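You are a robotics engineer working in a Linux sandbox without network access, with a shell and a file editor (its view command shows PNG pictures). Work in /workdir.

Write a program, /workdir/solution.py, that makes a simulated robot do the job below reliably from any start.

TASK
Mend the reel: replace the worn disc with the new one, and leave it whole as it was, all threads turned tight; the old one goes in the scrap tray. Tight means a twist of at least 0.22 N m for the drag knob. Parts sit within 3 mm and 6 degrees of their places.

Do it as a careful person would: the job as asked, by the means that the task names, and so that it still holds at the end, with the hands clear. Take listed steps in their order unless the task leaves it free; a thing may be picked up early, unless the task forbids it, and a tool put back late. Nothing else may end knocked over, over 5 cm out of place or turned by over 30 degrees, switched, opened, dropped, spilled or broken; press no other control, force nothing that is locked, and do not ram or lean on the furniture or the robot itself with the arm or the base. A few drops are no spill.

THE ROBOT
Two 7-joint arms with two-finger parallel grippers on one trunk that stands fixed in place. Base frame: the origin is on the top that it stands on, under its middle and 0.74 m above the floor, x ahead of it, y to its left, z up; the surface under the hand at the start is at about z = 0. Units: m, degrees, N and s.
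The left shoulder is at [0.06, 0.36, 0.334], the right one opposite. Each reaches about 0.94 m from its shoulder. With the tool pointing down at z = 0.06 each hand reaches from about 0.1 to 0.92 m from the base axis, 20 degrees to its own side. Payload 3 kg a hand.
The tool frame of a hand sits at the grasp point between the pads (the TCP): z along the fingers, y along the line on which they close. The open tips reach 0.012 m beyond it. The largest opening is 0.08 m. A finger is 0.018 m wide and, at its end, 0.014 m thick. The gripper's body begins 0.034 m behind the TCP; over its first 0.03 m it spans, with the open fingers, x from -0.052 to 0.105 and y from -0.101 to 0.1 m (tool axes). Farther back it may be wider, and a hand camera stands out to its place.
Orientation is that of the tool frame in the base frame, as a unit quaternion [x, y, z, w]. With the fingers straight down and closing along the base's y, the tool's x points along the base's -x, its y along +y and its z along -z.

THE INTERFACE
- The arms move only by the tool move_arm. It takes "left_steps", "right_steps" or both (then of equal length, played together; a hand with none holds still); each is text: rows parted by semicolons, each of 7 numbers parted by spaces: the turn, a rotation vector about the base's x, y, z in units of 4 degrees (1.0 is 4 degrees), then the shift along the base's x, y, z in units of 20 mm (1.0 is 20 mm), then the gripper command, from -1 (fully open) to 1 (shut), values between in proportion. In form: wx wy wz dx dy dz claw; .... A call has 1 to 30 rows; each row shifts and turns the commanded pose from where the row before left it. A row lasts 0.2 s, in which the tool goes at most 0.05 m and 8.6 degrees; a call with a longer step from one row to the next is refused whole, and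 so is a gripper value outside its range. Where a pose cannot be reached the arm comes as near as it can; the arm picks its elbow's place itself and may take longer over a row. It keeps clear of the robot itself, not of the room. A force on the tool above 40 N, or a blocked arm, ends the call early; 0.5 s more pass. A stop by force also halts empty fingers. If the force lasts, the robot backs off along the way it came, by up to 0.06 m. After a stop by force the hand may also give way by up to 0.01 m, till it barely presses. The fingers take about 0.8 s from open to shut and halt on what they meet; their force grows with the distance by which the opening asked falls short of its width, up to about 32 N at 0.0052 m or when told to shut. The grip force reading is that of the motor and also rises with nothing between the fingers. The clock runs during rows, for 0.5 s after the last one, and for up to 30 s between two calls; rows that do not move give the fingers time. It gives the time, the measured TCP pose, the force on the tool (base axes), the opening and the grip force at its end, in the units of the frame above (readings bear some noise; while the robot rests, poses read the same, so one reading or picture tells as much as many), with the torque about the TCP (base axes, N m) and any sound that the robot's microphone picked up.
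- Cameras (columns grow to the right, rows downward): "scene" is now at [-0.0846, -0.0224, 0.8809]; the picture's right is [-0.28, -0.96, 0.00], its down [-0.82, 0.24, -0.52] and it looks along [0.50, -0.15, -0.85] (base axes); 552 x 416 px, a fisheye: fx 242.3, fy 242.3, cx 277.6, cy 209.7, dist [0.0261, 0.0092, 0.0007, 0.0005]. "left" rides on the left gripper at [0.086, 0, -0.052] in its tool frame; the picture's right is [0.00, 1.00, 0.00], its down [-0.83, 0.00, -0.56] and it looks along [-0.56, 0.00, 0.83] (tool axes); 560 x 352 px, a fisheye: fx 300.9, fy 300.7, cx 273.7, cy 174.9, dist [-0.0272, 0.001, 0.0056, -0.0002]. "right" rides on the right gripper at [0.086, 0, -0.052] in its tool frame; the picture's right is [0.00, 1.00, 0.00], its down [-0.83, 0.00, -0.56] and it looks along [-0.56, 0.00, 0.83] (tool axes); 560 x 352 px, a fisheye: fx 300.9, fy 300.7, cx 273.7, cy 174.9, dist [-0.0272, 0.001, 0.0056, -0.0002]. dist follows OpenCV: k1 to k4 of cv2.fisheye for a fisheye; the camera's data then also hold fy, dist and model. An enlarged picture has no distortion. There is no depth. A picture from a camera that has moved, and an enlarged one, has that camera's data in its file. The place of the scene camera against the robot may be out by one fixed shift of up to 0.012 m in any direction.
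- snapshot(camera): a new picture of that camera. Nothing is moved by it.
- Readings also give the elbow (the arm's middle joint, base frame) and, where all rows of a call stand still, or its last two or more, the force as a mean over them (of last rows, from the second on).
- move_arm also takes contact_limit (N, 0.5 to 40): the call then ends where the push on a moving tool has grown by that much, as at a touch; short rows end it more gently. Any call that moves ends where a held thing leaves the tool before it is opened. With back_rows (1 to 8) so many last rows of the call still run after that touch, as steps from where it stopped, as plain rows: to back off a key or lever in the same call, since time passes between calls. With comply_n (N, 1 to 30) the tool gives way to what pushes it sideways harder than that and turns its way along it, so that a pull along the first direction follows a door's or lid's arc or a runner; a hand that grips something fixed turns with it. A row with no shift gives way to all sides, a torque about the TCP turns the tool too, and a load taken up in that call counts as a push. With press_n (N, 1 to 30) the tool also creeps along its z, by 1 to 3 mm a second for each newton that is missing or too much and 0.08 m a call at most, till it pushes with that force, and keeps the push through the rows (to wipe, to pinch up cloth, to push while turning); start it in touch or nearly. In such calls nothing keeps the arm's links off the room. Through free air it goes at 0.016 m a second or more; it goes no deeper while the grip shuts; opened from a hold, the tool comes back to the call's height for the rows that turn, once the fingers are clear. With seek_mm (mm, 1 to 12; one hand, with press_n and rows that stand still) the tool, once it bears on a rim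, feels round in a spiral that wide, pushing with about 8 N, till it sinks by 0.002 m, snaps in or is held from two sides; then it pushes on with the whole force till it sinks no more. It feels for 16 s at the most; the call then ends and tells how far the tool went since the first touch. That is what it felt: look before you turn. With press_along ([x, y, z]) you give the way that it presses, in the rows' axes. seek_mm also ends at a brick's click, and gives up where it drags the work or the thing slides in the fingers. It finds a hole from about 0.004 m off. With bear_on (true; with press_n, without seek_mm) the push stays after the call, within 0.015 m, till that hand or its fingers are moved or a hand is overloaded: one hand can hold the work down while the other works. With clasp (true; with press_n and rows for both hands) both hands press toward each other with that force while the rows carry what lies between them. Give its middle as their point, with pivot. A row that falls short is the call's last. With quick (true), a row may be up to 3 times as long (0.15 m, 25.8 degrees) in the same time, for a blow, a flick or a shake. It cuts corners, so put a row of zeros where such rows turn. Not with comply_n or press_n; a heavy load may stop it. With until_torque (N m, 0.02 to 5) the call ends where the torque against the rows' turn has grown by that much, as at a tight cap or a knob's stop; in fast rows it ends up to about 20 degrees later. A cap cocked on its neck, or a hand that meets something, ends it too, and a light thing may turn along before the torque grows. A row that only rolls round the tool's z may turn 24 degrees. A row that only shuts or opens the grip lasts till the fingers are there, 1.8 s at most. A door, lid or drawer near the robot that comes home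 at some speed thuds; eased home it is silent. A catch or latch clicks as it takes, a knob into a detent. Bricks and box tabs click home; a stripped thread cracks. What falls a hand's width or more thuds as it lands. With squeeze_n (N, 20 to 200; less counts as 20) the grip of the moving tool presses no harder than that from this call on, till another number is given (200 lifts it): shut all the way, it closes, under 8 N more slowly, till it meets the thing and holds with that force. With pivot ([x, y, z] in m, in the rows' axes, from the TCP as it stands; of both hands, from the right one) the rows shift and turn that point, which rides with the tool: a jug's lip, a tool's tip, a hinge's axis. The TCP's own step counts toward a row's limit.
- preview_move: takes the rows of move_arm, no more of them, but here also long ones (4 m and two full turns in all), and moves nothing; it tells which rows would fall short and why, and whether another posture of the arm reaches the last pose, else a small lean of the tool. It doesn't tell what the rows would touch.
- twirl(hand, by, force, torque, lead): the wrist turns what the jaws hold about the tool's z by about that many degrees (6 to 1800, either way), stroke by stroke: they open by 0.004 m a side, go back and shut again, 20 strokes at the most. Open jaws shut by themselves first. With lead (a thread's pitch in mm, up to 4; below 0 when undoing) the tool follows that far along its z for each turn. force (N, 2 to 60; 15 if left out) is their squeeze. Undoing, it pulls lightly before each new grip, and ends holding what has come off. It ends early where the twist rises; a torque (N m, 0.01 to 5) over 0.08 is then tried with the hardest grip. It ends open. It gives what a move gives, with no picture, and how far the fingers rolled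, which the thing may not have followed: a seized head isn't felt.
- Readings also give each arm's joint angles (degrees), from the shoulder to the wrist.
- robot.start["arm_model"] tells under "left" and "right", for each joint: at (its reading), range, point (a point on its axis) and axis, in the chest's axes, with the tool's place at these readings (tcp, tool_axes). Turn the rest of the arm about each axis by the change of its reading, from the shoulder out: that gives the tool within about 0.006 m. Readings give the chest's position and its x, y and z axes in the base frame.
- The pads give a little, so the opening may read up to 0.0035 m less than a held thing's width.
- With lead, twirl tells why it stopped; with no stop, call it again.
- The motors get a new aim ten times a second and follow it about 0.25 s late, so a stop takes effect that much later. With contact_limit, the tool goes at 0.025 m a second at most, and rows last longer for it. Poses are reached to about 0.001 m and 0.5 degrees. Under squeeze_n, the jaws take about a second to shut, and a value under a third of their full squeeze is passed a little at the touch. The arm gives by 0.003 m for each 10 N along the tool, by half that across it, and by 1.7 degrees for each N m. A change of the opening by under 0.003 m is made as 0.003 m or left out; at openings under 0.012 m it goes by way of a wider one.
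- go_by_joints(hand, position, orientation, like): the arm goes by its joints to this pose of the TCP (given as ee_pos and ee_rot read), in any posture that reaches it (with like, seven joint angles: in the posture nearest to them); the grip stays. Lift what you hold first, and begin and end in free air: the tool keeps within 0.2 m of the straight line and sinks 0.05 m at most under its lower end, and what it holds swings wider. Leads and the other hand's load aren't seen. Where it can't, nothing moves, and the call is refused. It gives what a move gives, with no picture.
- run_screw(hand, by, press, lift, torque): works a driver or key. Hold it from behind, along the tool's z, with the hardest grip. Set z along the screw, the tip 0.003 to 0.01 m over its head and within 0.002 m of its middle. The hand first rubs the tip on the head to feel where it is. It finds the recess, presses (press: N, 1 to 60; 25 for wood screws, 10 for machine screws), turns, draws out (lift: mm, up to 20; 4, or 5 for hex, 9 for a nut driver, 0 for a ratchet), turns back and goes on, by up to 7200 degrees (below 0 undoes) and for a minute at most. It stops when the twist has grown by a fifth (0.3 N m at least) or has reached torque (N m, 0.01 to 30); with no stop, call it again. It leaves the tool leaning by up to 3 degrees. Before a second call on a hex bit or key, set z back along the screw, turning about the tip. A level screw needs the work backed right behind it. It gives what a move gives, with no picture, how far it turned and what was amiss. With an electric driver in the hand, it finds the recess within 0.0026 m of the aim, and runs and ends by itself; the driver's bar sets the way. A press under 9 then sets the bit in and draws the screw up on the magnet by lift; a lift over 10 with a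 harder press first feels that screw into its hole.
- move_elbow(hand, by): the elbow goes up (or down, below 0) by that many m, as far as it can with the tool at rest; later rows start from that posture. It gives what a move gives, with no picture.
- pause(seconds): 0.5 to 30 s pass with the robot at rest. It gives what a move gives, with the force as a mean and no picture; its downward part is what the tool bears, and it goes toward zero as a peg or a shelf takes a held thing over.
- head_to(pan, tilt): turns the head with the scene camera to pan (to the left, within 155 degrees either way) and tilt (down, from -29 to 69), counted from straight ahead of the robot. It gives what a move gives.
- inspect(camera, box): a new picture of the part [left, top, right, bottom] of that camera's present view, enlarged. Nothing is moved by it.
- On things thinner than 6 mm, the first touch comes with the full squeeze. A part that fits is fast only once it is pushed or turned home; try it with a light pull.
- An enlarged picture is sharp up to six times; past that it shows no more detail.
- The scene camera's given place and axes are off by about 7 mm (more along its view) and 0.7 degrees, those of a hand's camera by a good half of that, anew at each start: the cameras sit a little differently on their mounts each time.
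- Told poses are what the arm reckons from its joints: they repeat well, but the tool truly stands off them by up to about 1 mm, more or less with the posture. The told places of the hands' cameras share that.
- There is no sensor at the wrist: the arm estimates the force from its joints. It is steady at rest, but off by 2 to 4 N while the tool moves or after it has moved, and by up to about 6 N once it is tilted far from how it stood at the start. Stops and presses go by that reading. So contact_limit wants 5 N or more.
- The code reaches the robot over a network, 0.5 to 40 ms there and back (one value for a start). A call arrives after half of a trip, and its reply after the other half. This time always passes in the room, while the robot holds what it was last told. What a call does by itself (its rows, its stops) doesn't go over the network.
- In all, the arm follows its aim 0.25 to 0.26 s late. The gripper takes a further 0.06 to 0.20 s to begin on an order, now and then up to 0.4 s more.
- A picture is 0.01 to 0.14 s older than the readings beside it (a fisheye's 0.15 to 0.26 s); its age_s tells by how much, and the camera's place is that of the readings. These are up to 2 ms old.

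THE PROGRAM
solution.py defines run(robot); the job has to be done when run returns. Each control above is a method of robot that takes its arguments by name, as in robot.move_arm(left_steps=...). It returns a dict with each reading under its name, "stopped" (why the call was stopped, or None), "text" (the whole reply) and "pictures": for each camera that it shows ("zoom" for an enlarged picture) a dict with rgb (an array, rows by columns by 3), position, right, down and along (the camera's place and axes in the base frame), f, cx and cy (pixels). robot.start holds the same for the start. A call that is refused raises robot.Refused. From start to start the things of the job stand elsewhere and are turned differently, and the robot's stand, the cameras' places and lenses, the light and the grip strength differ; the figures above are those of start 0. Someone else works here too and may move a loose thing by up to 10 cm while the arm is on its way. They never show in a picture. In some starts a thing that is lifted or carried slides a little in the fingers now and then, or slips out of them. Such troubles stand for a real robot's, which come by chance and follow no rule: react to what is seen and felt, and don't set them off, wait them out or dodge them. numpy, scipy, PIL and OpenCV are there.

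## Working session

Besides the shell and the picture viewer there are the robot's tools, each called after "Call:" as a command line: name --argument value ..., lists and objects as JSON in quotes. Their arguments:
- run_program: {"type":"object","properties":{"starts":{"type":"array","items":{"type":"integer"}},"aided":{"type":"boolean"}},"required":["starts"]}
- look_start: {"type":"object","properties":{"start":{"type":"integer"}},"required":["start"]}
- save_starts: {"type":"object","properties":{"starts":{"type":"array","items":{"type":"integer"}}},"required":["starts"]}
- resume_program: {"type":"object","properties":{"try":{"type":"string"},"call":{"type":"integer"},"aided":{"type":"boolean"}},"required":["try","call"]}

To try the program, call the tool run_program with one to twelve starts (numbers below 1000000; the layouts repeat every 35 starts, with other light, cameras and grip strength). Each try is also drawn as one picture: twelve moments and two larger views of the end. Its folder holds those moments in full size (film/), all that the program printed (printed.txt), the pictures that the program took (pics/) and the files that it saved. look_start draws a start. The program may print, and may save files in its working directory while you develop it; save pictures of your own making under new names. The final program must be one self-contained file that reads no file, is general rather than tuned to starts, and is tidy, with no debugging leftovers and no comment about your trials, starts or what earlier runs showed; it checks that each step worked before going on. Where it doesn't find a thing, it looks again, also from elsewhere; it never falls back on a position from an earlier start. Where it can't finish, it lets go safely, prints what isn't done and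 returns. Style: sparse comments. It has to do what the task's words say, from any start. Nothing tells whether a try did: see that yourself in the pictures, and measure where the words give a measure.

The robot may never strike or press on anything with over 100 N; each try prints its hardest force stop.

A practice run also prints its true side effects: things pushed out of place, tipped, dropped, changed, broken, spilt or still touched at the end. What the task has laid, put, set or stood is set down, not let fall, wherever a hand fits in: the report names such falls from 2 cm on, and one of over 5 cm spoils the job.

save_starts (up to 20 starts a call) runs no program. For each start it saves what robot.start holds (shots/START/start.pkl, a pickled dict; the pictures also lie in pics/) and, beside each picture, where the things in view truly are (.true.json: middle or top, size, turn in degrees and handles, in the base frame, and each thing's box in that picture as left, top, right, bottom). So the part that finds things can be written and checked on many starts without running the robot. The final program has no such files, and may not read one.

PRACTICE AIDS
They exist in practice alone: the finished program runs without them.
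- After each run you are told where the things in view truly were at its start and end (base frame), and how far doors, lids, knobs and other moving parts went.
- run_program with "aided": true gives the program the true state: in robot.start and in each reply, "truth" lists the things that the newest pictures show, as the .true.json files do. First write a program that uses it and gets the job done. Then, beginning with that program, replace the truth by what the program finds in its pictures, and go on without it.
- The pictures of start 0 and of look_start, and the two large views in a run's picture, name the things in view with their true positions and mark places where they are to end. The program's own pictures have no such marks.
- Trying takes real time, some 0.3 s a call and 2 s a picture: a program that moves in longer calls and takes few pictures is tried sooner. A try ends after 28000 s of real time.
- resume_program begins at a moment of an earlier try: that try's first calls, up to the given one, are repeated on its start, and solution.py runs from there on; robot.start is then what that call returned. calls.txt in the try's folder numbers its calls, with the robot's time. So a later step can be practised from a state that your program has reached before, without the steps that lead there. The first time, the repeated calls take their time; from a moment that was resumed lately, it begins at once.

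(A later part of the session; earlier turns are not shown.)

```bash
cd /workdir && cat src/plan.py dev.py build.sh; ls runs/019_start0 | head -20; wc runs/019_start*/log.txt
```

```text
# Finding clear ways

def crowding(room, own):
    return np.exp(-room / 0.012) + np.exp(-own / 0.015)


class Bench:
    """What stands where, and clear ways between it."""

    def __init__(self, arms):
        self.arms = arms
        self.places, self.reserved, self.shunned = {}, {}, []
        self.random = np.random.default_rng(0)
        self.mast = [block(0, 0, 1, radius=0.03), block(0, 0, 0.05, radius=0.05)]
        self.trunk = self.mast + [b for arm in arms for b in arm.foot]

    @property
    def reel(self):
        return self.places[REEL]

    @property
    def stack(self):
        """The parts on the spindle, from the bottom up."""
        threaded = [part for part in PARTS if part in self.places and apart(self.places[part], self.reel) < 0.003]
        return sorted(threaded, key=lambda part: self.places[part][3])

    def blocks(self, without=None):
        found = [b for thing, place in self.places.items() if thing is not without for b in placed(thing.solids, place)]
        return found if LEAFLET in self.places else found + [block(0, 0, LEAFLET_TOP, (2, 2))]

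    def around(self, part, place):
        """What is in the way of a hand that handles the part at that place."""
        snug = 0.07 if apart(place, self.reel) < 0.006 else 0
        return [b for b in self.blocks(part) if b[2] > place[3] + 0.003 and apart(b, self.reel) >= snug]

    def grid(self, step):
        """Places all over the part of the bench that belongs to the job."""
        u, v = lattice([-0.03, 0], [0.27, 0.45], [step, step]).T
        return np.c_[local(self.reel, u, v).T, np.tile([self.reel[2], 0, 0, 0], (len(u), 1))]

    def ground(self, thing, places):
        """Those of the places where the thing can stand, each at the height of what lies there."""
        places[:, 3] = 0
        if thing not in PARTS:
            return places
        behind_leaflet = placed([block(0.31, 0, LEAFLET_TOP, (0.3, 0.22))], self.places[LEAFLET])
        for b in self.blocks(thing) + behind_leaflet:
            if min(b[3:5]) + b[5] > 0.01:
                places[:, 3] = np.maximum(places[:, 3], b[2] * (flat_gap(places, b) <= 0))
        return places[places[:, 3] < SPINDLE_TIP]

    def gaps(self, arm, postures, hand, blocks):
        """Clearances of the arm from the things around, and from the robot itself."""
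        other = next(a for a in self.arms if a is not arm)
        balls = arm.chain.balls(postures, hand)
        links = balls[..., UPPER_ARM:LINKS, :]
        room = np.minimum(gap_to_blocks(links, self.blocks()), (links[..., 2] - links[..., 3]).min(-1)) - 0.01
        room = np.minimum(room, gap_to_blocks(balls[..., LINKS:, :], blocks))
        own = np.min([gap_to_blocks(balls, self.mast + other.foot),
                      gap_between(balls, other.chain.balls(other.joints, hand_balls(0.08))),
                      gap_to_blocks(balls[..., WRIST - 2:, :], arm.foot) - 0.02,
                      gap_between(balls[..., WRIST:, :], balls[..., :UPPER_ARM, :]) - 0.02], 0)
        return room, own

    def strain(self, arm, postures, miss, hand, blocks):
        """A cost for each row of postures; infinite where the arm can't take them up."""
        room, own = (g.min(1) for g in self.gaps(arm, postures, hand, blocks))
        slack = np.minimum(postures - arm.chain.low, arm.chain.high - postures).min((1, 2))
        elbow = np.minimum(postures[..., 3] - 0.6, 2.85 - postures[..., 3]).min(1)
        costs = crowding(room, own) + sum(np.exp(-v / 0.12) for v in (slack, elbow, postures[..., 5].min(1)))
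        return np.where((miss.max(1) < 0.002) & (room > 0) & (own > -0.015), costs, np.inf)

    def rank(self, arm, goals, opening, costs, blocks):
        """The goals that the arm can take up, best first, each with a posture, its own cost and its strain.

        A goal is a row of poses that the arm is to pass through.
        """
        if not len(goals):
            return []
        goals, costs, hand = np.array(goals, float), np.zeros(len(goals)) + costs, hand_balls(opening)
        balls = carried(hand, goals[..., :3], attitude(goals[..., 3], goals[..., 4]))
        room, own = gap_to_blocks(balls, blocks).min(1), gap_to_blocks(balls, self.trunk).min(1)
        keep = [i for i in np.argsort(costs + crowding(room, own)) if room[i] > 0 and own[i] > 0][:120]
        if not keep:
            return []
        keep, back, swivel = (a.ravel() for a in np.meshgrid(keep, [0, 360], [-0.7, -0.35, 0, 0.35, 0.7]))
        goals, costs = goals[keep], costs[keep]
        _, _, tcp, tool = arm.chain.forward(EASY_POSTURE)
        start = np.r_[tcp, np.degrees(np.arctan2(tool[1, 0], tool[0, 0])), 0]
        goals[..., 3] += (start[3] + (goals[:, 0, 3] - start[3]) % 360 - back - goals[:, 0, 3])[:, None]
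        first = arm.chain.follow(EASY_POSTURE, np.linspace(start, goals[:, 0], 6, axis=1), swivel)[0][:, -1]
        postures, miss = arm.chain.follow(first, legs(goals, 5))
        strain, fit = np.full(len(goals), np.inf), miss.max(1) < 0.002
        strain[fit] = self.strain(arm, postures[fit], miss[fit], hand, blocks)
        totals, best = costs + strain + 0.2 * np.abs(swivel) + np.abs(first - arm.joints)[:, 6] / 25, []
        while len(best) < 8 and totals.min() < np.inf:
            i = totals.argmin()
            best.append((goals[i], first[i], costs[i], strain[i]))
            totals[np.abs(first - first[i]).max(1) < 0.3] = np.inf
            totals[apart(goals[:, 0].T, goals[i, 0]) < 0.06] += 0.1
        return best

    def stopovers(self, a, b, count):
        """Points to pass between two poses: over the line between them, and scattered over the bench."""
        floor = max(a[2], b[2])
        points = self.random.uniform([0.14, -0.5, floor - 0.1], [0.55, 0.4, max(floor, 0.42)], (count, 3))
        direct = [(*(a + s * (b - a))[:2], z) for s in (0, 0.5, 1) for z in (0, 0.12, 0.19, 0.26, 0.38)]
        points[:len(direct)] = direct
        return np.maximum(points, [-1, -1, floor])

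    def passing(self, arm, postures):
        """Clearances of the arm with its fingers and its load as they are now."""
        hand = hand_balls(arm.read("opening"))
        return self.gaps(arm, postures, np.r_[hand, arm.hold.balls()] if arm.hold else hand, self.blocks())

    def hazard(self, arm, postures, miss):
        """A cost for each passage through a row of postures; its ends may be closer to things than its middle."""
        room, own = self.passing(arm, postures)
        tcp = arm.chain.forward(postures)[2]
        needed = np.full(room.shape, 0.012)
        for end in (0, -1):
            away = np.linalg.norm(tcp - tcp[:, [end]], axis=-1)
            needed = np.minimum(needed, room[:, [end]] - 0.002 + 0.05 * away)
        clear = (miss.max(1) < 0.003) & (room > needed).all(1) & (own.min(1) > np.minimum(-0.018, own[:, 0] - 0.003))
        lengths = np.linalg.norm(np.diff(tcp, axis=1), axis=-1)
        if arm.hold:
            leaflet = flat_gap(tcp[:, 1:], placed(LEAFLET.solids, self.places[LEAFLET])[0]) - arm.hold.part.radius
            lengths *= 1 + 15 * tcp[:, 1:, 2] + 10 * (leaflet < 0.01)
        swings = (np.diff(postures[..., :6], axis=1) ** 2).sum((1, 2)) / 2
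        return np.where(clear, lengths.sum(1) + swings + crowding(room.min(1) - 0.01, own.min(1)), np.inf)

    def ways(self, arm, goal, posture, hand, blocks, most):
        """The best clear paths for rows from here through the goal, with their costs, that end in no more strain."""
        here = arm.pose
        tools = arm.chain.forward(np.linspace(arm.joints, posture, 20))[3]
        turn = wrap(np.diff(np.degrees(np.arctan2(tools[:, 1, 0], tools[:, 0, 0])))).sum()
        goal = turned(goal, 360 * np.round((here[3] + turn - goal[0, 3]) / 360))
        paths = []
        for point in self.stopovers(here, goal[0], 50):
            for share, rise in ((0.5, (1, 1)), (0, (1, 1)), (0, self.random.random(2))):
                up, over = (raised(p, r * (point[2] - p[2])) for p, r in zip((here, goal[0]), rise))
                turns = [np.r_[point, (here + s * (goal[0] - here))[3:]] for s in (share, 1 - share)]
                paths.append([here, up, *turns, over, *goal])
        paths = np.array(paths)
        postures, miss = arm.chain.follow(arm.joints, legs(paths, 12))
        strain = self.strain(arm, postures[:, 60::2], miss[:, 60:], hand, blocks)
        fit = np.flatnonzero(strain < most)
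        costs = strain[fit] + self.hazard(arm, postures[fit, :61], miss[fit]) if len(fit) else []
        return [(costs[i], paths[fit[i]]) for i in np.argsort(costs)[:4] if costs[i] < np.inf]

    def travel(self, arm, paths, end):
        """Follows, up to the pose numbered end, the first of the paths that the arm can follow; gives the rest."""
        for path in paths:
            if arm.can_follow(path):
                if not arm.follow(path[:end + 1]) or np.linalg.norm(arm.read("ee_pos") - path[end, :3]) > 0.005:
                    raise Mishap(f"the {arm.name} arm was held up")
                return path[end:]

    def change_posture(self, arm, goal, posture):
        """Goes by rows into free air, by the joints to a posture that suits the goal, and by rows to the goal."""
        points, ends = self.stopovers(arm.pose, goal[0], 120), []
        for pose, joints in ((arm.pose, arm.joints), (goal[0], posture)):
            paths = np.array([[pose, raised(pose, rise * (p[2] - pose[2])), [*p, pose[3], lean * pose[4]]]
                              for p in points for rise, lean in ((1, 1), self.random.random(2))])
            postures, miss = arm.chain.follow(joints, legs(paths, 12))
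            last = postures[:, -1]
            room, own = self.passing(arm, last)
            slack = np.minimum(last - arm.chain.low, arm.chain.high - last).min(1)
            costs = self.hazard(arm, postures, miss) + crowding(room - 0.04, own - 0.02)
            costs[(room < 0.04) | (own < 0.01) | (slack < 0.1)] = np.inf
            order = np.argsort(costs)[:np.isfinite(costs).sum()]
            ends.append([(costs[i], paths[i], last[i]) for i in np.r_[order[:8], order[8:80:6]]])
        pairs = [(a, b) for a in ends[0] for b in ends[1]]
        if not pairs:
            return None
        room, own = (g.min(1) for g in self.passing(arm, np.array([np.linspace(a[2], b[2], 25) for a, b in pairs])))
        costs = np.array([a[0] + b[0] + np.linalg.norm(a[1][2, :3] - b[1][2, :3]) for a, b in pairs])
        costs += crowding(room - 0.05, own - 0.01)
        for i in [i for i in np.argsort(costs) if room[i] > 0.035 and own[i] > 0][:10]:
            (_, out, _), (_, back, joints) = pairs[i]
            if self.travel(arm, [out], 2) is not None:
                changed = arm.take_posture(back[-1], joints)
                return self.travel(arm, [np.r_[back[::-1], goal[1:]]], 2) if changed else None

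    def reach(self, arm, goals, opening, costs=0, blocks=None):
        """Takes the arm to the first pose of the best goal, and gives that goal."""
        hand, blocks = hand_balls(opening), blocks or self.blocks()
        ranked = self.rank(arm, goals, opening, costs, blocks)

        def by_rows(choices, most):
            ways = [(cost + more, path) for goal, posture, cost, _ in choices
                    for more, path in self.ways(arm, goal, posture, hand, blocks, most)]
            return self.travel(arm, [path for _, path in sorted(ways, key=lambda way: way[0])], 5)

        reached = by_rows(ranked[:4], ranked[0][3] + 1.2) if ranked else None
        for choice in ranked:
            if reached is None:
                reached = self.change_posture(arm, *choice[:2])
            if reached is None:
                reached = by_rows([choice], np.inf)
        if reached is None:
            raise OutOfReach(f"the {arm.name} arm finds no clear way")
        return reached

    def headroom(self, arm):
        """The height, straight above the tool, at which the hand and its load are free."""
        hand = np.r_[hand_balls(arm.read("opening")), arm.hold.balls() if arm.hold else np.zeros((0, 4))]
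        points = arm.aim + np.outer(np.arange(0, 0.11, 0.005), [0, 0, 1])
        gaps = gap_to_blocks(carried(hand, points, arm.tool), self.blocks() + [block(0, 0, 0.03, (2, 2))])
        return points[np.minimum(gaps, 0.012).argmax(), 2]

    def free_spots(self, part):
        """Places on the bare bench where the left arm can take a part up again, and a cost for each."""
        others = self.blocks(part) + self.trunk + self.shunned
        others += [b for p, place in self.reserved.items() for b in placed(p.solids, place)]
        others += [block(*place[:2], 0, radius=0.045) for p, place in self.places.items() if p in (NEW, WORN)]
        places = np.concatenate([self.grid(0.02) + [0, 0, yaw, 0, 0, 0] for yaw in range(0, 360, 45)])
        ends = np.stack([local(places.T, s * CRANK_ARM * (part is CRANK)).T for s in (-1, 0, 1)], 1)
        gap = np.min([flat_gap(ends, b).min(1) for b in others], 0) - part.radius
        reach = apart(places.T, SHOULDER["left"])
        costs = apart(places.T, self.reel) + np.exp(-gap / 0.015) + 0.05 * self.random.random(len(places))
        costs += np.exp((0.33 - reach) / 0.04) + np.exp((reach - 0.78) / 0.04)
        costs += np.exp(1 - np.min([flat_gap(places, b) for b in self.trunk], 0) / 0.06)
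        keep = (gap > 0.012) & (reach > 0.32) & (reach < 0.78) & (places[:, 0] > 0.08)
        return places[keep], costs[keep]




import time as _time, pickle as _pickle, traceback as _tb
NAMES={KNOB:'drag knob',COLLAR:'brass collar',CRANK:'reel crank',SPOOL:'line spool',WORN:'worn disc',NEW:'new disc',TRAY:'scrap'}
class Log:
    def __init__(s,robot):
        s.r=robot; s.start=robot.start; s.Refused=robot.Refused; s.f=open('log.txt','w'); s.n=0; s.last=dict(robot.start); s.T={}; s.seen={}; s.job=None
        s.note_truth(robot.start); Log.it=s
    def note(s,*a):
        s.f.write('>> '+' '.join(str(np.round(np.float64(x),4).tolist()) if isinstance(x,(np.ndarray,float,np.floating)) else str(x) for x in a).replace(', ',' ')+'\n'); s.f.flush()
    def note_truth(s,r):
        out=[]
        for t in r.get('truth') or []:
            s.T[t['name']]=t; d=f"{t['name']} {t.get('centre',t.get('top'))} y{t['yaw']} t{t.get('tilt')}"
            if s.seen.get(t['name'])!=d: out.append(d); s.seen[t['name']]=d
        if out: s.f.write('      TRUTH '+'; '.join(out)+'\n')
    def raw(s,name,k): return getattr(s.r,name)(**k)
    def __getattr__(s,name):
        def call(**k):
            s.n+=1
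            try: r=s.raw(name,k)
            except s.Refused as e:
                s.f.write(f'#{s.n} {name} {str(k)[:100]} REFUSED {e}\n'); s.f.flush(); raise
            h=k.get('hand') or ('right' if 'right_steps' in k else 'left')
            kk=' '.join(f'{b.count(";")+1}r' if a.endswith('_steps') else f'{a[:7]}={b}' for a,b in k.items() if a not in('position','orientation','like','hand','press_along'))
            if h+'_ee_pos' in r:
                s.last.update(r); M=Rotation.from_quat(r[h+'_ee_rot']).as_matrix()
                e=np.degrees([np.arctan2(M[1,0],M[0,0]),np.arcsin(M[2,0]),np.arcsin(M[2,1])])
                extra=[l for l in r['text'].split('\n') if not l.startswith(('time_s','left_','right_','chest','head pan','stops so far')) and 'joints allow' not in l]
                extra=' | '.join(extra).replace('the force on the tool changed by as much as was asked','TOUCH').split('; the commanded')[0]
                held=s.job and getattr(s.job,h).hold
                s.f.write(f"#{s.n} {name[:2]} {h[0]}{'*' if held else ''} {kk} t{r['time_s']:.0f} {r[h+'_ee_pos']} [{e[0]:.1f} {e[1]:.0f}] F{r[h+'_ft_force']} Tz{r[h+'_ft_torque'][2]} o{r[h+'_opening']} g{r[h+'_gripper_force']} {extra[:200]}\n".replace(', ',' '))
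            elif name=='preview_move' and 'short' in r['text']:
                s.f.write(f"#{s.n} {name} {kk} {r['text'][:200]}\n")
            s.note_truth(r); s.f.flush()
            return r
        return call
def hook(cls,name):
    def deco(f):
        orig=getattr(cls,name); setattr(cls,name,lambda *a,**k:f(orig,*a,**k))
    return deco
@hook(Camera,'look')
def _(orig,s,point,radius):
    v=orig(s,point,radius); L=Log.it; p=v.picture; v.tag=f'p{L.n:04d} {s.name}'
    _pickle.dump(dict(pic={**p,'rgb':cv2.imencode('.jpg',p['rgb'],[cv2.IMWRITE_JPEG_QUALITY,97])[1]},position=v.position,axes=v.axes,truth=list(L.T.values()),camera=s.name,point=point,
        tag=_tb.extract_stack()[-3].name,places={t.name:q.copy() for t,q in L.job.places.items()},last={a:b for a,b in L.last.items() if a.startswith(('left_','right_'))}),open(f'p{L.n:04d}.pkl','wb'))
    return v
@hook(View,'match')
def _(orig,s,thing,places,step):
    t0=_time.time(); p,l=orig(s,thing,places,step); t=Log.it.T.get(NAMES.get(thing)); e=''
    if t: e='err '+str(np.round(1000*np.r_[p[:2]-t.get('centre',t.get('top'))[:2],p[3]-t.get('foot_top_z',[0])[0]],1).tolist())
    Log.it.note('see',s.tag,thing.name,f'{l:.2f}',foot(p),np.round(p[[2,4,5]]),e,f'{_time.time()-t0:.1f}s')
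    return p,l
@hook(Job,'next_step')
def _(orig,s):
    r=orig(s); Log.it.note('STEP',r and (r[0].__name__,r[1].name)); return r
@hook(Job,'note')
def _(orig,s,m):
    Log.it.note('MISHAP',m); print(f'#{Log.it.n}',end=' '); orig(s,m)
@hook(Job,'__init__')
def _(orig,s,robot):
    orig(s,robot); Log.it.job=s
final_run=run
def run(robot):
    t0=_time.process_time(); R=Log(robot); final_run(R); print('t',R.last['time_s'],'cpu',round(_time.process_time()-t0))
#!/bin/sh
# ./build.sh [dev files...]  ; no args = final build
cd /workdir && cat src/head.py src/things.py src/see.py src/kin.py src/arm.py src/plan.py src/job.py "$@" > solution.py && python3 -c "import solution"
calls.txt
film
film.png
log.txt
p0008.pkl
p0009.pkl
p0010.pkl
p0011.pkl
p0012.pkl
p0013.pkl
p0014.pkl
p0015.pkl
p0016.pkl
p0022.pkl
p0024.pkl
p0026.pkl
p0028.pkl
p0030.pkl
p0035.pkl
p0037.pkl
   469   6899  39875 runs/019_start0/log.txt
   393   5833  33620 runs/019_start13/log.txt
   430   6583  38253 runs/019_start5/log.txt
  1292  19315 111748 total
```

```bash
cd /workdir && grep -E '^>>' runs/019_start0/log.txt | grep -v fingers | cut -c1-150
```

```text
>> see p0008 scene reel 0.67 [0.2177 -0.1374 0.0] [-0.0 0.0 0.0]  0.4s
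>> see p0009 scene reel 0.76 [0.2251 -0.1417 -0.0207] [0.0 0.0 0.0]  0.1s
>> see p0010 scene worn disc 0.31 [0.2156 -0.1175 0.028] [90.0 0.0 0.0]  0.1s
>> see p0010 scene spool 0.57 [0.2247 -0.1417 0.038] [89.0 0.0 0.0] err [4.7 8.3 0.0] 0.1s
>> see p0010 scene crank 0.51 [0.2256 -0.1419 0.078] [90.0 0.0 0.0] err [5.6 8.1 0.0] 0.1s
>> see p0010 scene brass collar 0.00 [0.2131 -0.1537 0.087] [90.0 0.0 0.0] err [-6.9 -3.7 0.0] 0.1s
>> see p0010 scene drag knob 0.72 [0.2263 -0.1421 0.098] [89.0 0.0 0.0] err [6.3 7.9 0.0] 0.1s
>> see p0011 scene leaflet 0.78 [0.3765 -0.1493 0.0] [-5.0 0.0 0.0]  0.2s
>> see p0012 scene leaflet 0.77 [0.375 -0.1499 0.0] [-5.0 0.0 0.0]  0.1s
>> see p0013 scene scrap tray 0.90 [0.1073 0.1662 0.0] [-78.0 0.0 0.0] err [5.3 12.2 0.0] 0.2s
>> see p0014 scene scrap tray 0.87 [0.1073 0.1666 0.0] [-78.0 0.0 0.0] err [5.3 12.6 0.0] 0.1s
>> see p0015 scene new disc 0.77 [0.0731 -0.1583 0.0] [0.0 0.0 0.0] err [4.1 9.7 0.0] 0.3s
>> see p0015 scene new disc 0.00 [0.2251 -0.1417 0.028] [0.0 0.0 0.0] err [156.1 26.3 28.0] 0.1s
>> see p0015 scene new disc 0.78 [0.0732 -0.1587 -0.0039] [1.0 3.0 5.0] err [4.2 9.3 -3.9] 0.1s
>> see p0016 scene new disc 0.80 [0.0727 -0.159 0.0] [0.0 0.0 0.0] err [3.7 9.0 0.0] 0.1s
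>> see p0016 scene new disc 0.00 [0.2251 -0.1417 0.028] [0.0 0.0 0.0] err [156.1 26.3 28.0] 0.1s
>> see p0016 scene new disc 0.82 [0.073 -0.1591 0.0005] [-6.0 -1.0 -1.0] err [4.0 8.9 0.5] 0.1s
>> see p0028 left spool 0.52 [0.2217 -0.151 0.038] [90.0 0.0 0.0] err [1.7 -1.0 0.0] 0.1s
>> see p0030 left spool 0.51 [0.2188 -0.1493 0.038] [90.0 0.0 0.0] err [-1.2 0.7 0.0] 0.1s
>> see p0035 left spool 0.48 [0.2206 -0.151 0.038] [89.0 0.0 0.0] err [0.6 -1.0 0.0] 0.1s
>> see p0037 left spool 0.51 [0.2197 -0.1502 0.038] [91.0 0.0 0.0] err [-0.3 -0.2 0.0] 0.1s
>> STEP ('take' 'drag knob')
>> see p0041 left drag knob 0.60 [0.2201 -0.1493 0.098] [91.0 0.0 0.0] err [0.1 0.7 -0.0] 0.2s
>> see p0098 left drag knob 0.65 [0.2298 -0.0112 0.0] [271.0 0.0 0.0] err [-0.2 -2.2 0.0] 0.2s
>> see p0098 left drag knob 0.00 [0.2202 -0.1506 0.028] [238.0 0.0 0.0] err [-9.8 -141.6 28.0] 0.1s
>> see p0098 left drag knob 0.67 [0.2303 -0.0122 -0.001] [272.0 0.0 -2.0] err [0.3 -3.2 -1.0] 0.1s
>> STEP ('take' 'brass collar')
>> see p0102 left brass collar 0.50 [0.2198 -0.1511 0.087] [90.0 0.0 0.0] err [-0.2 -1.1 0.0] 0.1s
>> see p0113 left brass collar 0.69 [0.33 0.0512 0.0] [150.0 0.0 0.0] err [0.0 0.2 0.0] 0.1s
>> see p0113 left brass collar 0.00 [0.2202 -0.1506 0.028] [150.0 0.0 0.0] err [-109.8 -201.6 28.0] 0.1s
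>> see p0113 left brass collar 0.71 [0.331 0.0501 -0.0002] [140.0 -4.0 -5.0] err [1.0 -0.9 -0.2] 0.1s
>> STEP ('take' 'crank')
>> see p0118 left crank 0.58 [0.2199 -0.15 0.078] [90.0 0.0 0.0] err [-0.1 -0.0 0.0] 0.5s
>> see p0128 left crank 0.73 [0.3101 -0.0107 0.0] [315.0 0.0 0.0] err [0.1 -0.7 0.0] 0.2s
>> see p0128 left crank 0.00 [0.2202 -0.1506 0.028] [227.0 0.0 0.0] err [-89.8 -140.6 28.0] 0.1s
>> see p0128 left crank 0.73 [0.3102 -0.0107 -0.0001] [315.0 0.0 -0.0] err [0.2 -0.7 -0.1] 0.1s
>> STEP ('take' 'spool')
>> see p0132 left spool 0.77 [0.219 -0.1512 0.038] [89.0 0.0 0.0] err [-1.0 -1.2 0.0] 0.1s
>> see p0143 left spool 0.82 [0.4715 0.1707 0.0] [117.0 0.0 0.0] err [-0.5 -1.3 0.0] 0.1s
>> see p0143 left spool 0.00 [0.2202 -0.1506 0.028] [75.0 0.0 0.0] err [-251.8 -322.6 28.0] 0.1s
>> see p0143 left spool 0.82 [0.4714 0.1705 -0.0002] [117.0 -0.0 0.0] err [-0.6 -1.5 -0.2] 0.1s
>> STEP ('scrap' 'worn disc')
>> see p0157 right worn disc 0.70 [0.2205 -0.1511 0.028] [90.0 0.0 0.0] err [0.5 -1.1 0.0] 0.1s
>> see p0164 right scrap tray 0.62 [0.1024 0.1534 0.0] [-78.0 0.0 0.0] err [0.4 -0.6 0.0] 0.1s
>> see p0167 right scrap tray 0.69 [0.1023 0.1532 0.0] [-78.0 0.0 0.0] err [0.3 -0.8 0.0] 0.1s
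>> see p0171 right worn disc 0.81 [0.1047 0.1537 0.004] [2.0 0.0 0.0] err [0.7 -0.3 0.0] 0.1s
>> see p0171 right worn disc 0.00 [0.2202 -0.1506 0.028] [2.0 0.0 0.0] err [116.2 -304.6 24.0] 0.1s
>> see p0171 right worn disc 0.80 [0.108 0.1549 -0.0083] [1.0 6.0 -1.0] err [4.0 0.9 -12.3] 0.1s
>> see p0172 right scrap tray 0.71 [0.1025 0.1538 0.0] [-78.0 0.0 0.0] err [0.5 -0.2 0.0] 0.1s
>> STEP ('fit' 'new disc')
>> see p0182 left new disc 0.80 [0.0698 -0.1675 0.0] [0.0 0.0 0.0] err [0.8 0.5 0.0] 0.1s
>> see p0182 left new disc 0.00 [0.2202 -0.1506 0.028] [0.0 0.0 0.0] err [151.2 17.4 28.0] 0.1s
>> see p0182 left new disc 0.80 [0.0701 -0.1673 -0.0008] [-1.0 0.0 -0.0] err [1.1 0.7 -0.8] 0.1s
>> see p0194 left new disc 0.74 [0.2206 -0.1511 0.028] [-120.0 0.0 0.0] err [0.6 -1.1 0.0] 0.1s
>> STEP ('fit' 'spool')
>> see p0199 left spool 0.83 [0.4722 0.1707 0.0] [117.0 0.0 0.0] err [0.2 -1.3 0.0] 0.2s
>> see p0199 left spool 0.00 [0.2202 -0.1506 0.028] [101.0 0.0 0.0] err [-251.8 -322.6 28.0] 0.1s
>> see p0199 left spool 0.83 [0.4723 0.1706 0.0001] [117.0 -0.0 -0.0] err [0.3 -1.4 0.1] 0.1s
>> see p0209 scene leaflet 0.77 [0.37 -0.1588 0.0] [-5.0 0.0 0.0]  0.1s
>> see p0210 scene scrap tray 0.88 [0.1019 0.1575 0.0] [-78.0 0.0 0.0] err [-0.1 3.5 0.0] 0.1s
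>> see p0211 scene worn disc 0.83 [0.1046 0.1566 0.004] [2.0 0.0 0.0] err [0.6 2.6 0.0] 0.1s
>> see p0211 scene worn disc 0.00 [0.2202 -0.1506 0.028] [2.0 0.0 0.0] err [116.2 -304.6 24.0] 0.1s
>> see p0211 scene worn disc 0.85 [0.1036 0.1562 0.0023] [0.0 -3.0 8.0] err [-0.4 2.2 -1.7] 0.1s
>> see p0212 scene spool 0.89 [0.3857 0.1689 0.0] [81.0 0.0 0.0] err [1.7 0.9 0.0] 0.1s
>> see p0212 scene spool 0.00 [0.2202 -0.1506 0.028] [101.0 0.0 0.0] err [-163.8 -318.6 28.0] 0.1s
>> see p0212 scene spool 0.89 [0.3857 0.1689 0.0] [81.0 0.0 0.0] err [1.7 0.9 0.0] 0.1s
>> see p0213 scene spool 0.89 [0.3857 0.1688 0.0] [81.0 0.0 0.0] err [1.7 0.8 0.0] 0.1s
>> see p0213 scene spool 0.00 [0.2202 -0.1506 0.028] [65.0 0.0 0.0] err [-163.8 -318.6 28.0] 0.1s
>> see p0213 scene spool 0.89 [0.3857 0.1688 0.0] [81.0 0.0 0.0] err [1.7 0.8 0.0] 0.1s
>> see p0214 scene crank 0.82 [0.3103 -0.0097 0.0] [314.0 0.0 0.0] err [0.3 0.3 0.0] 0.3s
>> see p0214 scene crank 0.23 [0.2194 -0.1498 0.0327] [346.0 0.0 0.0] err [-90.6 -139.8 32.7] 0.1s
>> see p0214 scene crank 0.82 [0.3106 -0.0098 -0.0007] [314.0 -1.0 1.0] err [0.6 0.2 -0.7] 0.1s
>> see p0215 scene brass collar 0.84 [0.3301 0.0517 0.0] [150.0 0.0 0.0] err [0.1 0.7 0.0] 0.1s
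>> see p0215 scene brass collar 0.00 [0.2202 -0.1506 0.028] [150.0 0.0 0.0] err [-109.8 -201.6 28.0] 0.1s
>> see p0215 scene brass collar 0.84 [0.3309 0.0516 0.0093] [143.0 3.0 -27.0] err [0.9 0.6 9.3] 0.1s
>> see p0216 scene drag knob 0.68 [0.2301 -0.009 0.0] [272.0 0.0 0.0] err [0.1 0.0 0.0] 0.2s
>> see p0216 scene drag knob 0.26 [0.2196 -0.1507 0.0167] [285.0 0.0 0.0] err [-10.4 -141.7 16.7] 0.1s
>> see p0216 scene drag knob 0.68 [0.23 -0.0095 0.0003] [271.0 -2.0 -0.0] err [0.0 -0.5 0.3] 0.1s
>> see p0217 scene new disc 0.69 [0.2206 -0.1504 0.028] [-120.0 0.0 0.0] err [0.6 -0.4 0.0] 0.1s
>> STEP ('fit' 'spool')
>> see p0222 left spool 0.82 [0.3852 0.1676 0.0] [45.0 0.0 0.0] err [1.2 -0.4 0.0] 0.1s
>> see p0222 left spool 0.00 [0.2202 -0.1506 0.028] [65.0 0.0 0.0] err [-163.8 -318.6 28.0] 0.1s
>> see p0222 left spool 0.82 [0.3854 0.1677 0.0] [45.0 0.0 -0.0] err [1.4 -0.3 0.0] 0.1s
>> see p0235 left spool 0.75 [0.22 -0.1516 0.038] [272.0 0.0 0.0] err [-1.0 -1.6 0.0] 0.1s
>> STEP ('fit' 'crank')
>> see p0239 left crank 0.67 [0.2846 0.0197 0.0] [315.0 0.0 0.0] err [0.6 -0.3 0.0] 0.3s
>> see p0239 left crank 0.00 [0.2202 -0.1506 0.028] [226.0 0.0 0.0] err [-63.8 -170.6 28.0] 0.1s
>> see p0239 left crank 0.68 [0.2848 0.0197 -0.0003] [315.0 -0.0 -1.0] err [0.8 -0.3 -0.3] 0.1s
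>> see p0243 left crank 0.66 [0.2835 0.0205 0.0] [315.0 0.0 0.0] err [-0.5 0.5 0.0] 0.2s
>> see p0243 left crank 0.00 [0.2202 -0.1506 0.028] [227.0 0.0 0.0] err [-63.8 -170.6 28.0] 0.1s
>> see p0243 left crank 0.67 [0.2833 0.0205 -0.0001] [315.0 0.0 1.0] err [-0.7 0.5 -0.1] 0.1s
>> see p0255 left crank 0.59 [0.22 -0.1508 0.078] [450.0 0.0 0.0] err [0.0 -0.8 0.0] 0.2s
>> STEP ('fit' 'brass collar')
>> see p0259 left brass collar 0.69 [0.3296 0.0513 0.0] [150.0 0.0 0.0] err [-0.4 0.3 0.0] 0.1s
>> see p0259 left brass collar 0.00 [0.2202 -0.1506 0.028] [150.0 0.0 0.0] err [-109.8 -201.6 28.0] 0.1s
>> see p0259 left brass collar 0.70 [0.3319 0.0491 -0.0008] [146.0 -7.0 -7.0] err [1.9 -1.9 -0.8] 0.1s
>> see p0269 left brass collar 0.51 [0.2196 -0.1508 0.087] [90.0 0.0 0.0] err [-0.4 -0.8 0.0] 0.1s
>> STEP ('fit' 'drag knob')
>> see p0273 left drag knob 0.65 [0.2296 -0.0112 0.0] [270.0 0.0 0.0] err [-0.4 -2.2 0.0] 0.2s
>> see p0273 left drag knob 0.00 [0.2202 -0.1506 0.028] [240.0 0.0 0.0] err [-9.8 -141.6 28.0] 0.1s
>> see p0273 left drag knob 0.65 [0.2298 -0.0117 -0.0003] [270.0 -0.0 -1.0] err [-0.2 -2.7 -0.3] 0.1s
>> see p0328 left drag knob 0.56 [0.2207 -0.1513 0.098] [65.0 0.0 0.0] err [0.7 -1.3 -0.0] 0.2s
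>> see p0332 scene leaflet 0.77 [0.37 -0.1588 0.0] [-5.0 0.0 0.0]  0.1s
>> see p0333 scene scrap tray 0.88 [0.1021 0.1575 0.0] [-78.0 0.0 0.0] err [0.1 3.5 0.0] 0.1s
>> see p0334 scene worn disc 0.83 [0.1046 0.1566 0.004] [2.0 0.0 0.0] err [0.6 2.6 0.0] 0.1s
>> see p0334 scene worn disc 0.00 [0.2202 -0.1506 0.028] [2.0 0.0 0.0] err [116.2 -304.6 24.0] 0.1s
>> see p0334 scene worn disc 0.84 [0.1034 0.1576 0.0012] [-6.0 5.0 11.0] err [-0.6 3.6 -2.8] 0.1s
>> see p0335 scene new disc 0.09 [0.2199 -0.1442 0.028] [-120.0 0.0 0.0] err [-0.1 5.8 0.0] 0.1s
>> see p0335 scene spool 0.60 [0.2204 -0.151 0.038] [236.0 0.0 0.0] err [0.4 -1.0 0.0] 0.1s
>> see p0335 scene crank 0.53 [0.2204 -0.1501 0.078] [450.0 0.0 0.0] err [0.4 -0.1 0.0] 0.1s
>> see p0335 scene brass collar 0.00 [0.2076 -0.1628 0.087] [90.0 0.0 0.0] err [-12.4 -12.8 0.0] 0.1s
>> see p0335 scene drag knob 0.66 [0.2211 -0.1505 0.098] [69.0 0.0 0.0] err [1.1 -0.5 -0.0] 0.1s
>> STEP None
```

```bash
cd /workdir && for s in 0 5 13; do echo == $s; grep -v '^>>' runs/019_start$s/log.txt | tail -22 | cut -c1-200; done
```

```text
== 0
#316 mo l 1r t738 [0.22 -0.1498 0.1195] [-87.9 -0] F[-1.3 -0.5 -0.8] Tz0.35 o0.0398 g23.0 
      TRUTH drag knob [0.22, -0.15, 0.109] y152.0 t0
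#317 mo l 1r t739 [0.22 -0.1498 0.1195] [-89.4 -0] F[-0.6 0.5 -0.1] Tz0.38 o0.0398 g22.4 
      TRUTH drag knob [0.22, -0.15, 0.109] y151.0 t0
#318 mo l 2r t740 [0.22 -0.1498 0.1195] [-90.0 -0] F[-0.3 0.2 -0.2] Tz-0.03 o0.0539 g0.0 
#319 mo l 13r t744 [0.2204 -0.1506 0.1185] [149.9 -0] F[0.2 -0.7 1.4] Tz-0.05 o0.0539 g0.1 
#320 mo l 3r squeeze=25 t745 [0.2206 -0.1504 0.1184] [149.9 -0] F[-0.1 -0.1 0.8] Tz0.0 o0.0398 g25.2 
#321 mo l 21r until_t=0.3 t746 [0.2206 -0.1505 0.1184] [147.2 -0] F[1.1 0.2 0.1] Tz-0.27 o0.0398 g25.3 stopped in row 2 (left hand): the torque grew by the amount asked
      TRUTH drag knob [0.22, -0.15, 0.109] y147.0 t0
#322 mo l 1r t747 [0.2207 -0.1506 0.1184] [142.6 -0] F[-0.5 0.5 -0.3] Tz0.53 o0.0398 g25.2 
      TRUTH drag knob [0.22, -0.15, 0.109] y143.0 t0
#323 mo l 1r t748 [0.2207 -0.1507 0.1184] [136.9 -0] F[-0.5 1.4 0.7] Tz0.58 o0.0398 g25.3 
      TRUTH drag knob [0.22, -0.15, 0.109] y138.0 t0
#324 mo l 1r t748 [0.2207 -0.1508 0.1184] [130.9 -0] F[-0.6 -1.2 -0.7] Tz0.69 o0.0398 g25.1 
      TRUTH drag knob [0.22, -0.15, 0.109] y132.0 t0
#325 mo l 1r t749 [0.2206 -0.1508 0.1184] [124.7 -0] F[-0.8 -0.9 -0.2] Tz0.62 o0.0402 g27.0 
      TRUTH drag knob [0.22, -0.15, 0.109] y129.0 t0
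#326 mo l 2r t750 [0.2206 -0.1508 0.1183] [123.7 -0] F[0.3 -0.3 -0.2] Tz-0.03 o0.0541 g0.0 
      TRUTH drag knob [0.22, -0.15, 0.109] y128.0 t0
#327 mo l 8r contact=12 t752 [0.2203 -0.1509 0.1499] [123.7 -0] F[0.5 -0.3 -2.1] Tz-0.01 o0.0541 g0.0 
#330 mo l 30r t761 [0.3869 0.0768 0.4407] [-156.6 -0] F[0.4 0.2 -0.2] Tz-0.08 o0.0541 g0.0 
#331 mo l 21r t766 [0.3396 0.52 0.4398] [-149.5 -0] F[-0.3 -0.7 -0.4] Tz-0.02 o0.0541 g0.0 
== 5
#298 mo l 3r squeeze=25 t716 [0.2264 -0.0567 0.1206] [134.7 -0] F[-2.1 0.0 -0.9] Tz0.11 o0.0398 g21.3 
#299 mo l 20r until_t=0.3 t720 [0.2261 -0.0564 0.1201] [-101.8 0] F[-1.1 -0.6 1.4] Tz-0.19 o0.0398 g20.8 stopped in row 20 (left hand): the torque grew by the amount asked
      TRUTH brass collar [0.226, -0.056, 0.092] y98.0 t0; drag knob [0.226, -0.057, 0.109] y17.0 t0
#300 mo l 1r t721 [0.2262 -0.0564 0.12] [-104.0 0] F[-2.7 -1.5 0.9] Tz0.39 o0.0398 g21.6 
      TRUTH drag knob [0.226, -0.057, 0.109] y15.0 t0
#301 mo l 2r t722 [0.2261 -0.0564 0.12] [-104.5 0] F[-3.0 -0.3 0.8] Tz0.07 o0.0536 g0.0 
#302 mo l 13r t725 [0.2258 -0.0559 0.1185] [135.5 0] F[-2.5 -0.1 0.1] Tz0.01 o0.0536 g0.1 
#303 mo l 3r squeeze=25 t727 [0.2262 -0.0561 0.1186] [135.5 0] F[-1.9 0.2 2.0] Tz0.21 o0.0398 g21.2 
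#304 mo l 21r until_t=0.3 t728 [0.2262 -0.0562 0.1186] [134.4 0] F[0.1 -4.2 0.7] Tz-0.4 o0.04 g21.9 stopped in row 2 (left hand): the torque grew by the amount asked
      TRUTH drag knob [0.226, -0.057, 0.109] y14.0 t0
#305 mo l 1r t729 [0.2263 -0.0562 0.1186] [129.8 0] F[-1.2 -1.2 0.1] Tz0.49 o0.0398 g21.5 
      TRUTH drag knob [0.226, -0.057, 0.109] y10.0 t0
#306 mo l 1r t730 [0.2263 -0.0561 0.1186] [124.1 0] F[-4.1 1.2 2.1] Tz0.63 o0.0398 g21.5 
      TRUTH brass collar [0.226, -0.056, 0.092] y97.0 t0; drag knob [0.226, -0.057, 0.109] y5.0 t0
#307 mo l 1r t730 [0.2263 -0.0561 0.1186] [118.2 0] F[-2.6 -3.1 0.0] Tz0.6 o0.04 g22.0 
      TRUTH drag knob [0.226, -0.057, 0.109] y-1.0 t0
#308 mo l 1r t731 [0.2263 -0.0561 0.1186] [112.3 0] F[-3.2 -0.5 1.2] Tz0.87 o0.04 g21.4 
      TRUTH drag knob [0.226, -0.057, 0.109] y-6.0 t0
#309 mo l 2r t732 [0.2263 -0.0561 0.1186] [110.8 0] F[-1.4 0.8 1.3] Tz0.06 o0.0538 g0.0 
#310 mo l 8r contact=12 t734 [0.2261 -0.0559 0.1485] [110.8 0] F[-1.6 1.5 0.1] Tz0.01 o0.0538 g0.1 
#313 mo l 30r t743 [0.4907 0.3854 0.4405] [137.4 0] F[-2.3 2.2 0.8] Tz-0.05 o0.0538 g0.1 
#314 mo l 12r t746 [0.3399 0.5186 0.4402] [150.7 0] F[-1.3 -0.3 0.4] Tz-0.01 o0.0538 g0.0 
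== 13
#275 mo l 3r squeeze=25 t666 [0.3196 -0.2 0.1208] [149.6 0] F[-0.1 0.2 0.0] Tz-0.09 o0.0398 g21.6 
#276 mo l 21r until_t=0.3 t672 [0.3191 -0.1993 0.1204] [-80.0 0] F[-1.0 -0.1 -1.0] Tz-0.29 o0.0396 g21.5 stopped in row 21 (left hand): the torque grew by the amount asked
      TRUTH brass collar [0.321, -0.2, 0.092] y8.0 t0; drag knob [0.32, -0.2, 0.109] y160.0 t0
#277 mo l 1r t673 [0.3192 -0.1993 0.1204] [-84.9 0] F[0.8 0.4 1.1] Tz0.17 o0.0396 g20.9 
      TRUTH drag knob [0.32, -0.2, 0.109] y155.0 t0
#278 mo l 1r t674 [0.3192 -0.1993 0.1204] [-89.7 0] F[-0.4 0.8 0.1] Tz0.38 o0.0396 g21.5 
      TRUTH drag knob [0.32, -0.2, 0.109] y151.0 t0
#279 mo l 2r t675 [0.3192 -0.1991 0.1203] [-90.4 0] F[-0.1 0.4 -0.6] Tz-0.05 o0.0537 g0.0 
#280 mo l 13r t678 [0.3195 -0.1996 0.1186] [149.7 0] F[0.4 0.1 0.3] Tz0.13 o0.0537 g0.1 
#281 mo l 3r squeeze=25 t680 [0.3193 -0.1997 0.1184] [149.7 -0] F[-0.2 0.6 0.4] Tz0.22 o0.0398 g21.8 
#282 mo l 21r until_t=0.3 t680 [0.3194 -0.1998 0.1184] [146.5 -0] F[1.9 0.8 0.1] Tz-0.11 o0.0398 g21.9 stopped in row 2 (left hand): the torque grew by the amount asked
      TRUTH drag knob [0.32, -0.2, 0.109] y147.0 t0
#283 mo l 1r t681 [0.3194 -0.1999 0.1184] [142.1 -0] F[-0.6 0.1 -1.6] Tz0.65 o0.0398 g22.1 
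      TRUTH drag knob [0.32, -0.2, 0.109] y143.0 t0
#284 mo l 1r t682 [0.3194 -0.1999 0.1184] [136.0 0] F[1.1 -0.1 0.0] Tz0.72 o0.0398 g21.6 
      TRUTH drag knob [0.32, -0.2, 0.109] y137.0 t0
#285 mo l 1r t682 [0.3195 -0.2001 0.1184] [129.9 0] F[0.6 -0.3 -1.4] Tz0.63 o0.04 g22.1 
      TRUTH drag knob [0.32, -0.2, 0.109] y132.0 t0
#286 mo l 2r t684 [0.3195 -0.2001 0.1183] [128.8 0] F[1.0 0.3 -0.5] Tz0.06 o0.0539 g0.0 
#287 mo l 8r contact=12 t686 [0.3193 -0.2 0.1497] [128.8 0] F[0.3 0.5 0.2] Tz-0.05 o0.0539 g0.1 
#290 mo l 30r t694 [0.4017 0.2181 0.4404] [-179.7 -0] F[-0.1 0.9 1.0] Tz0.08 o0.0539 g0.1 
#291 mo l 14r t698 [0.3395 0.5206 0.4408] [-179.9 -0] F[1.4 0.1 -0.8] Tz-0.04 o0.0539 g0.0 
```

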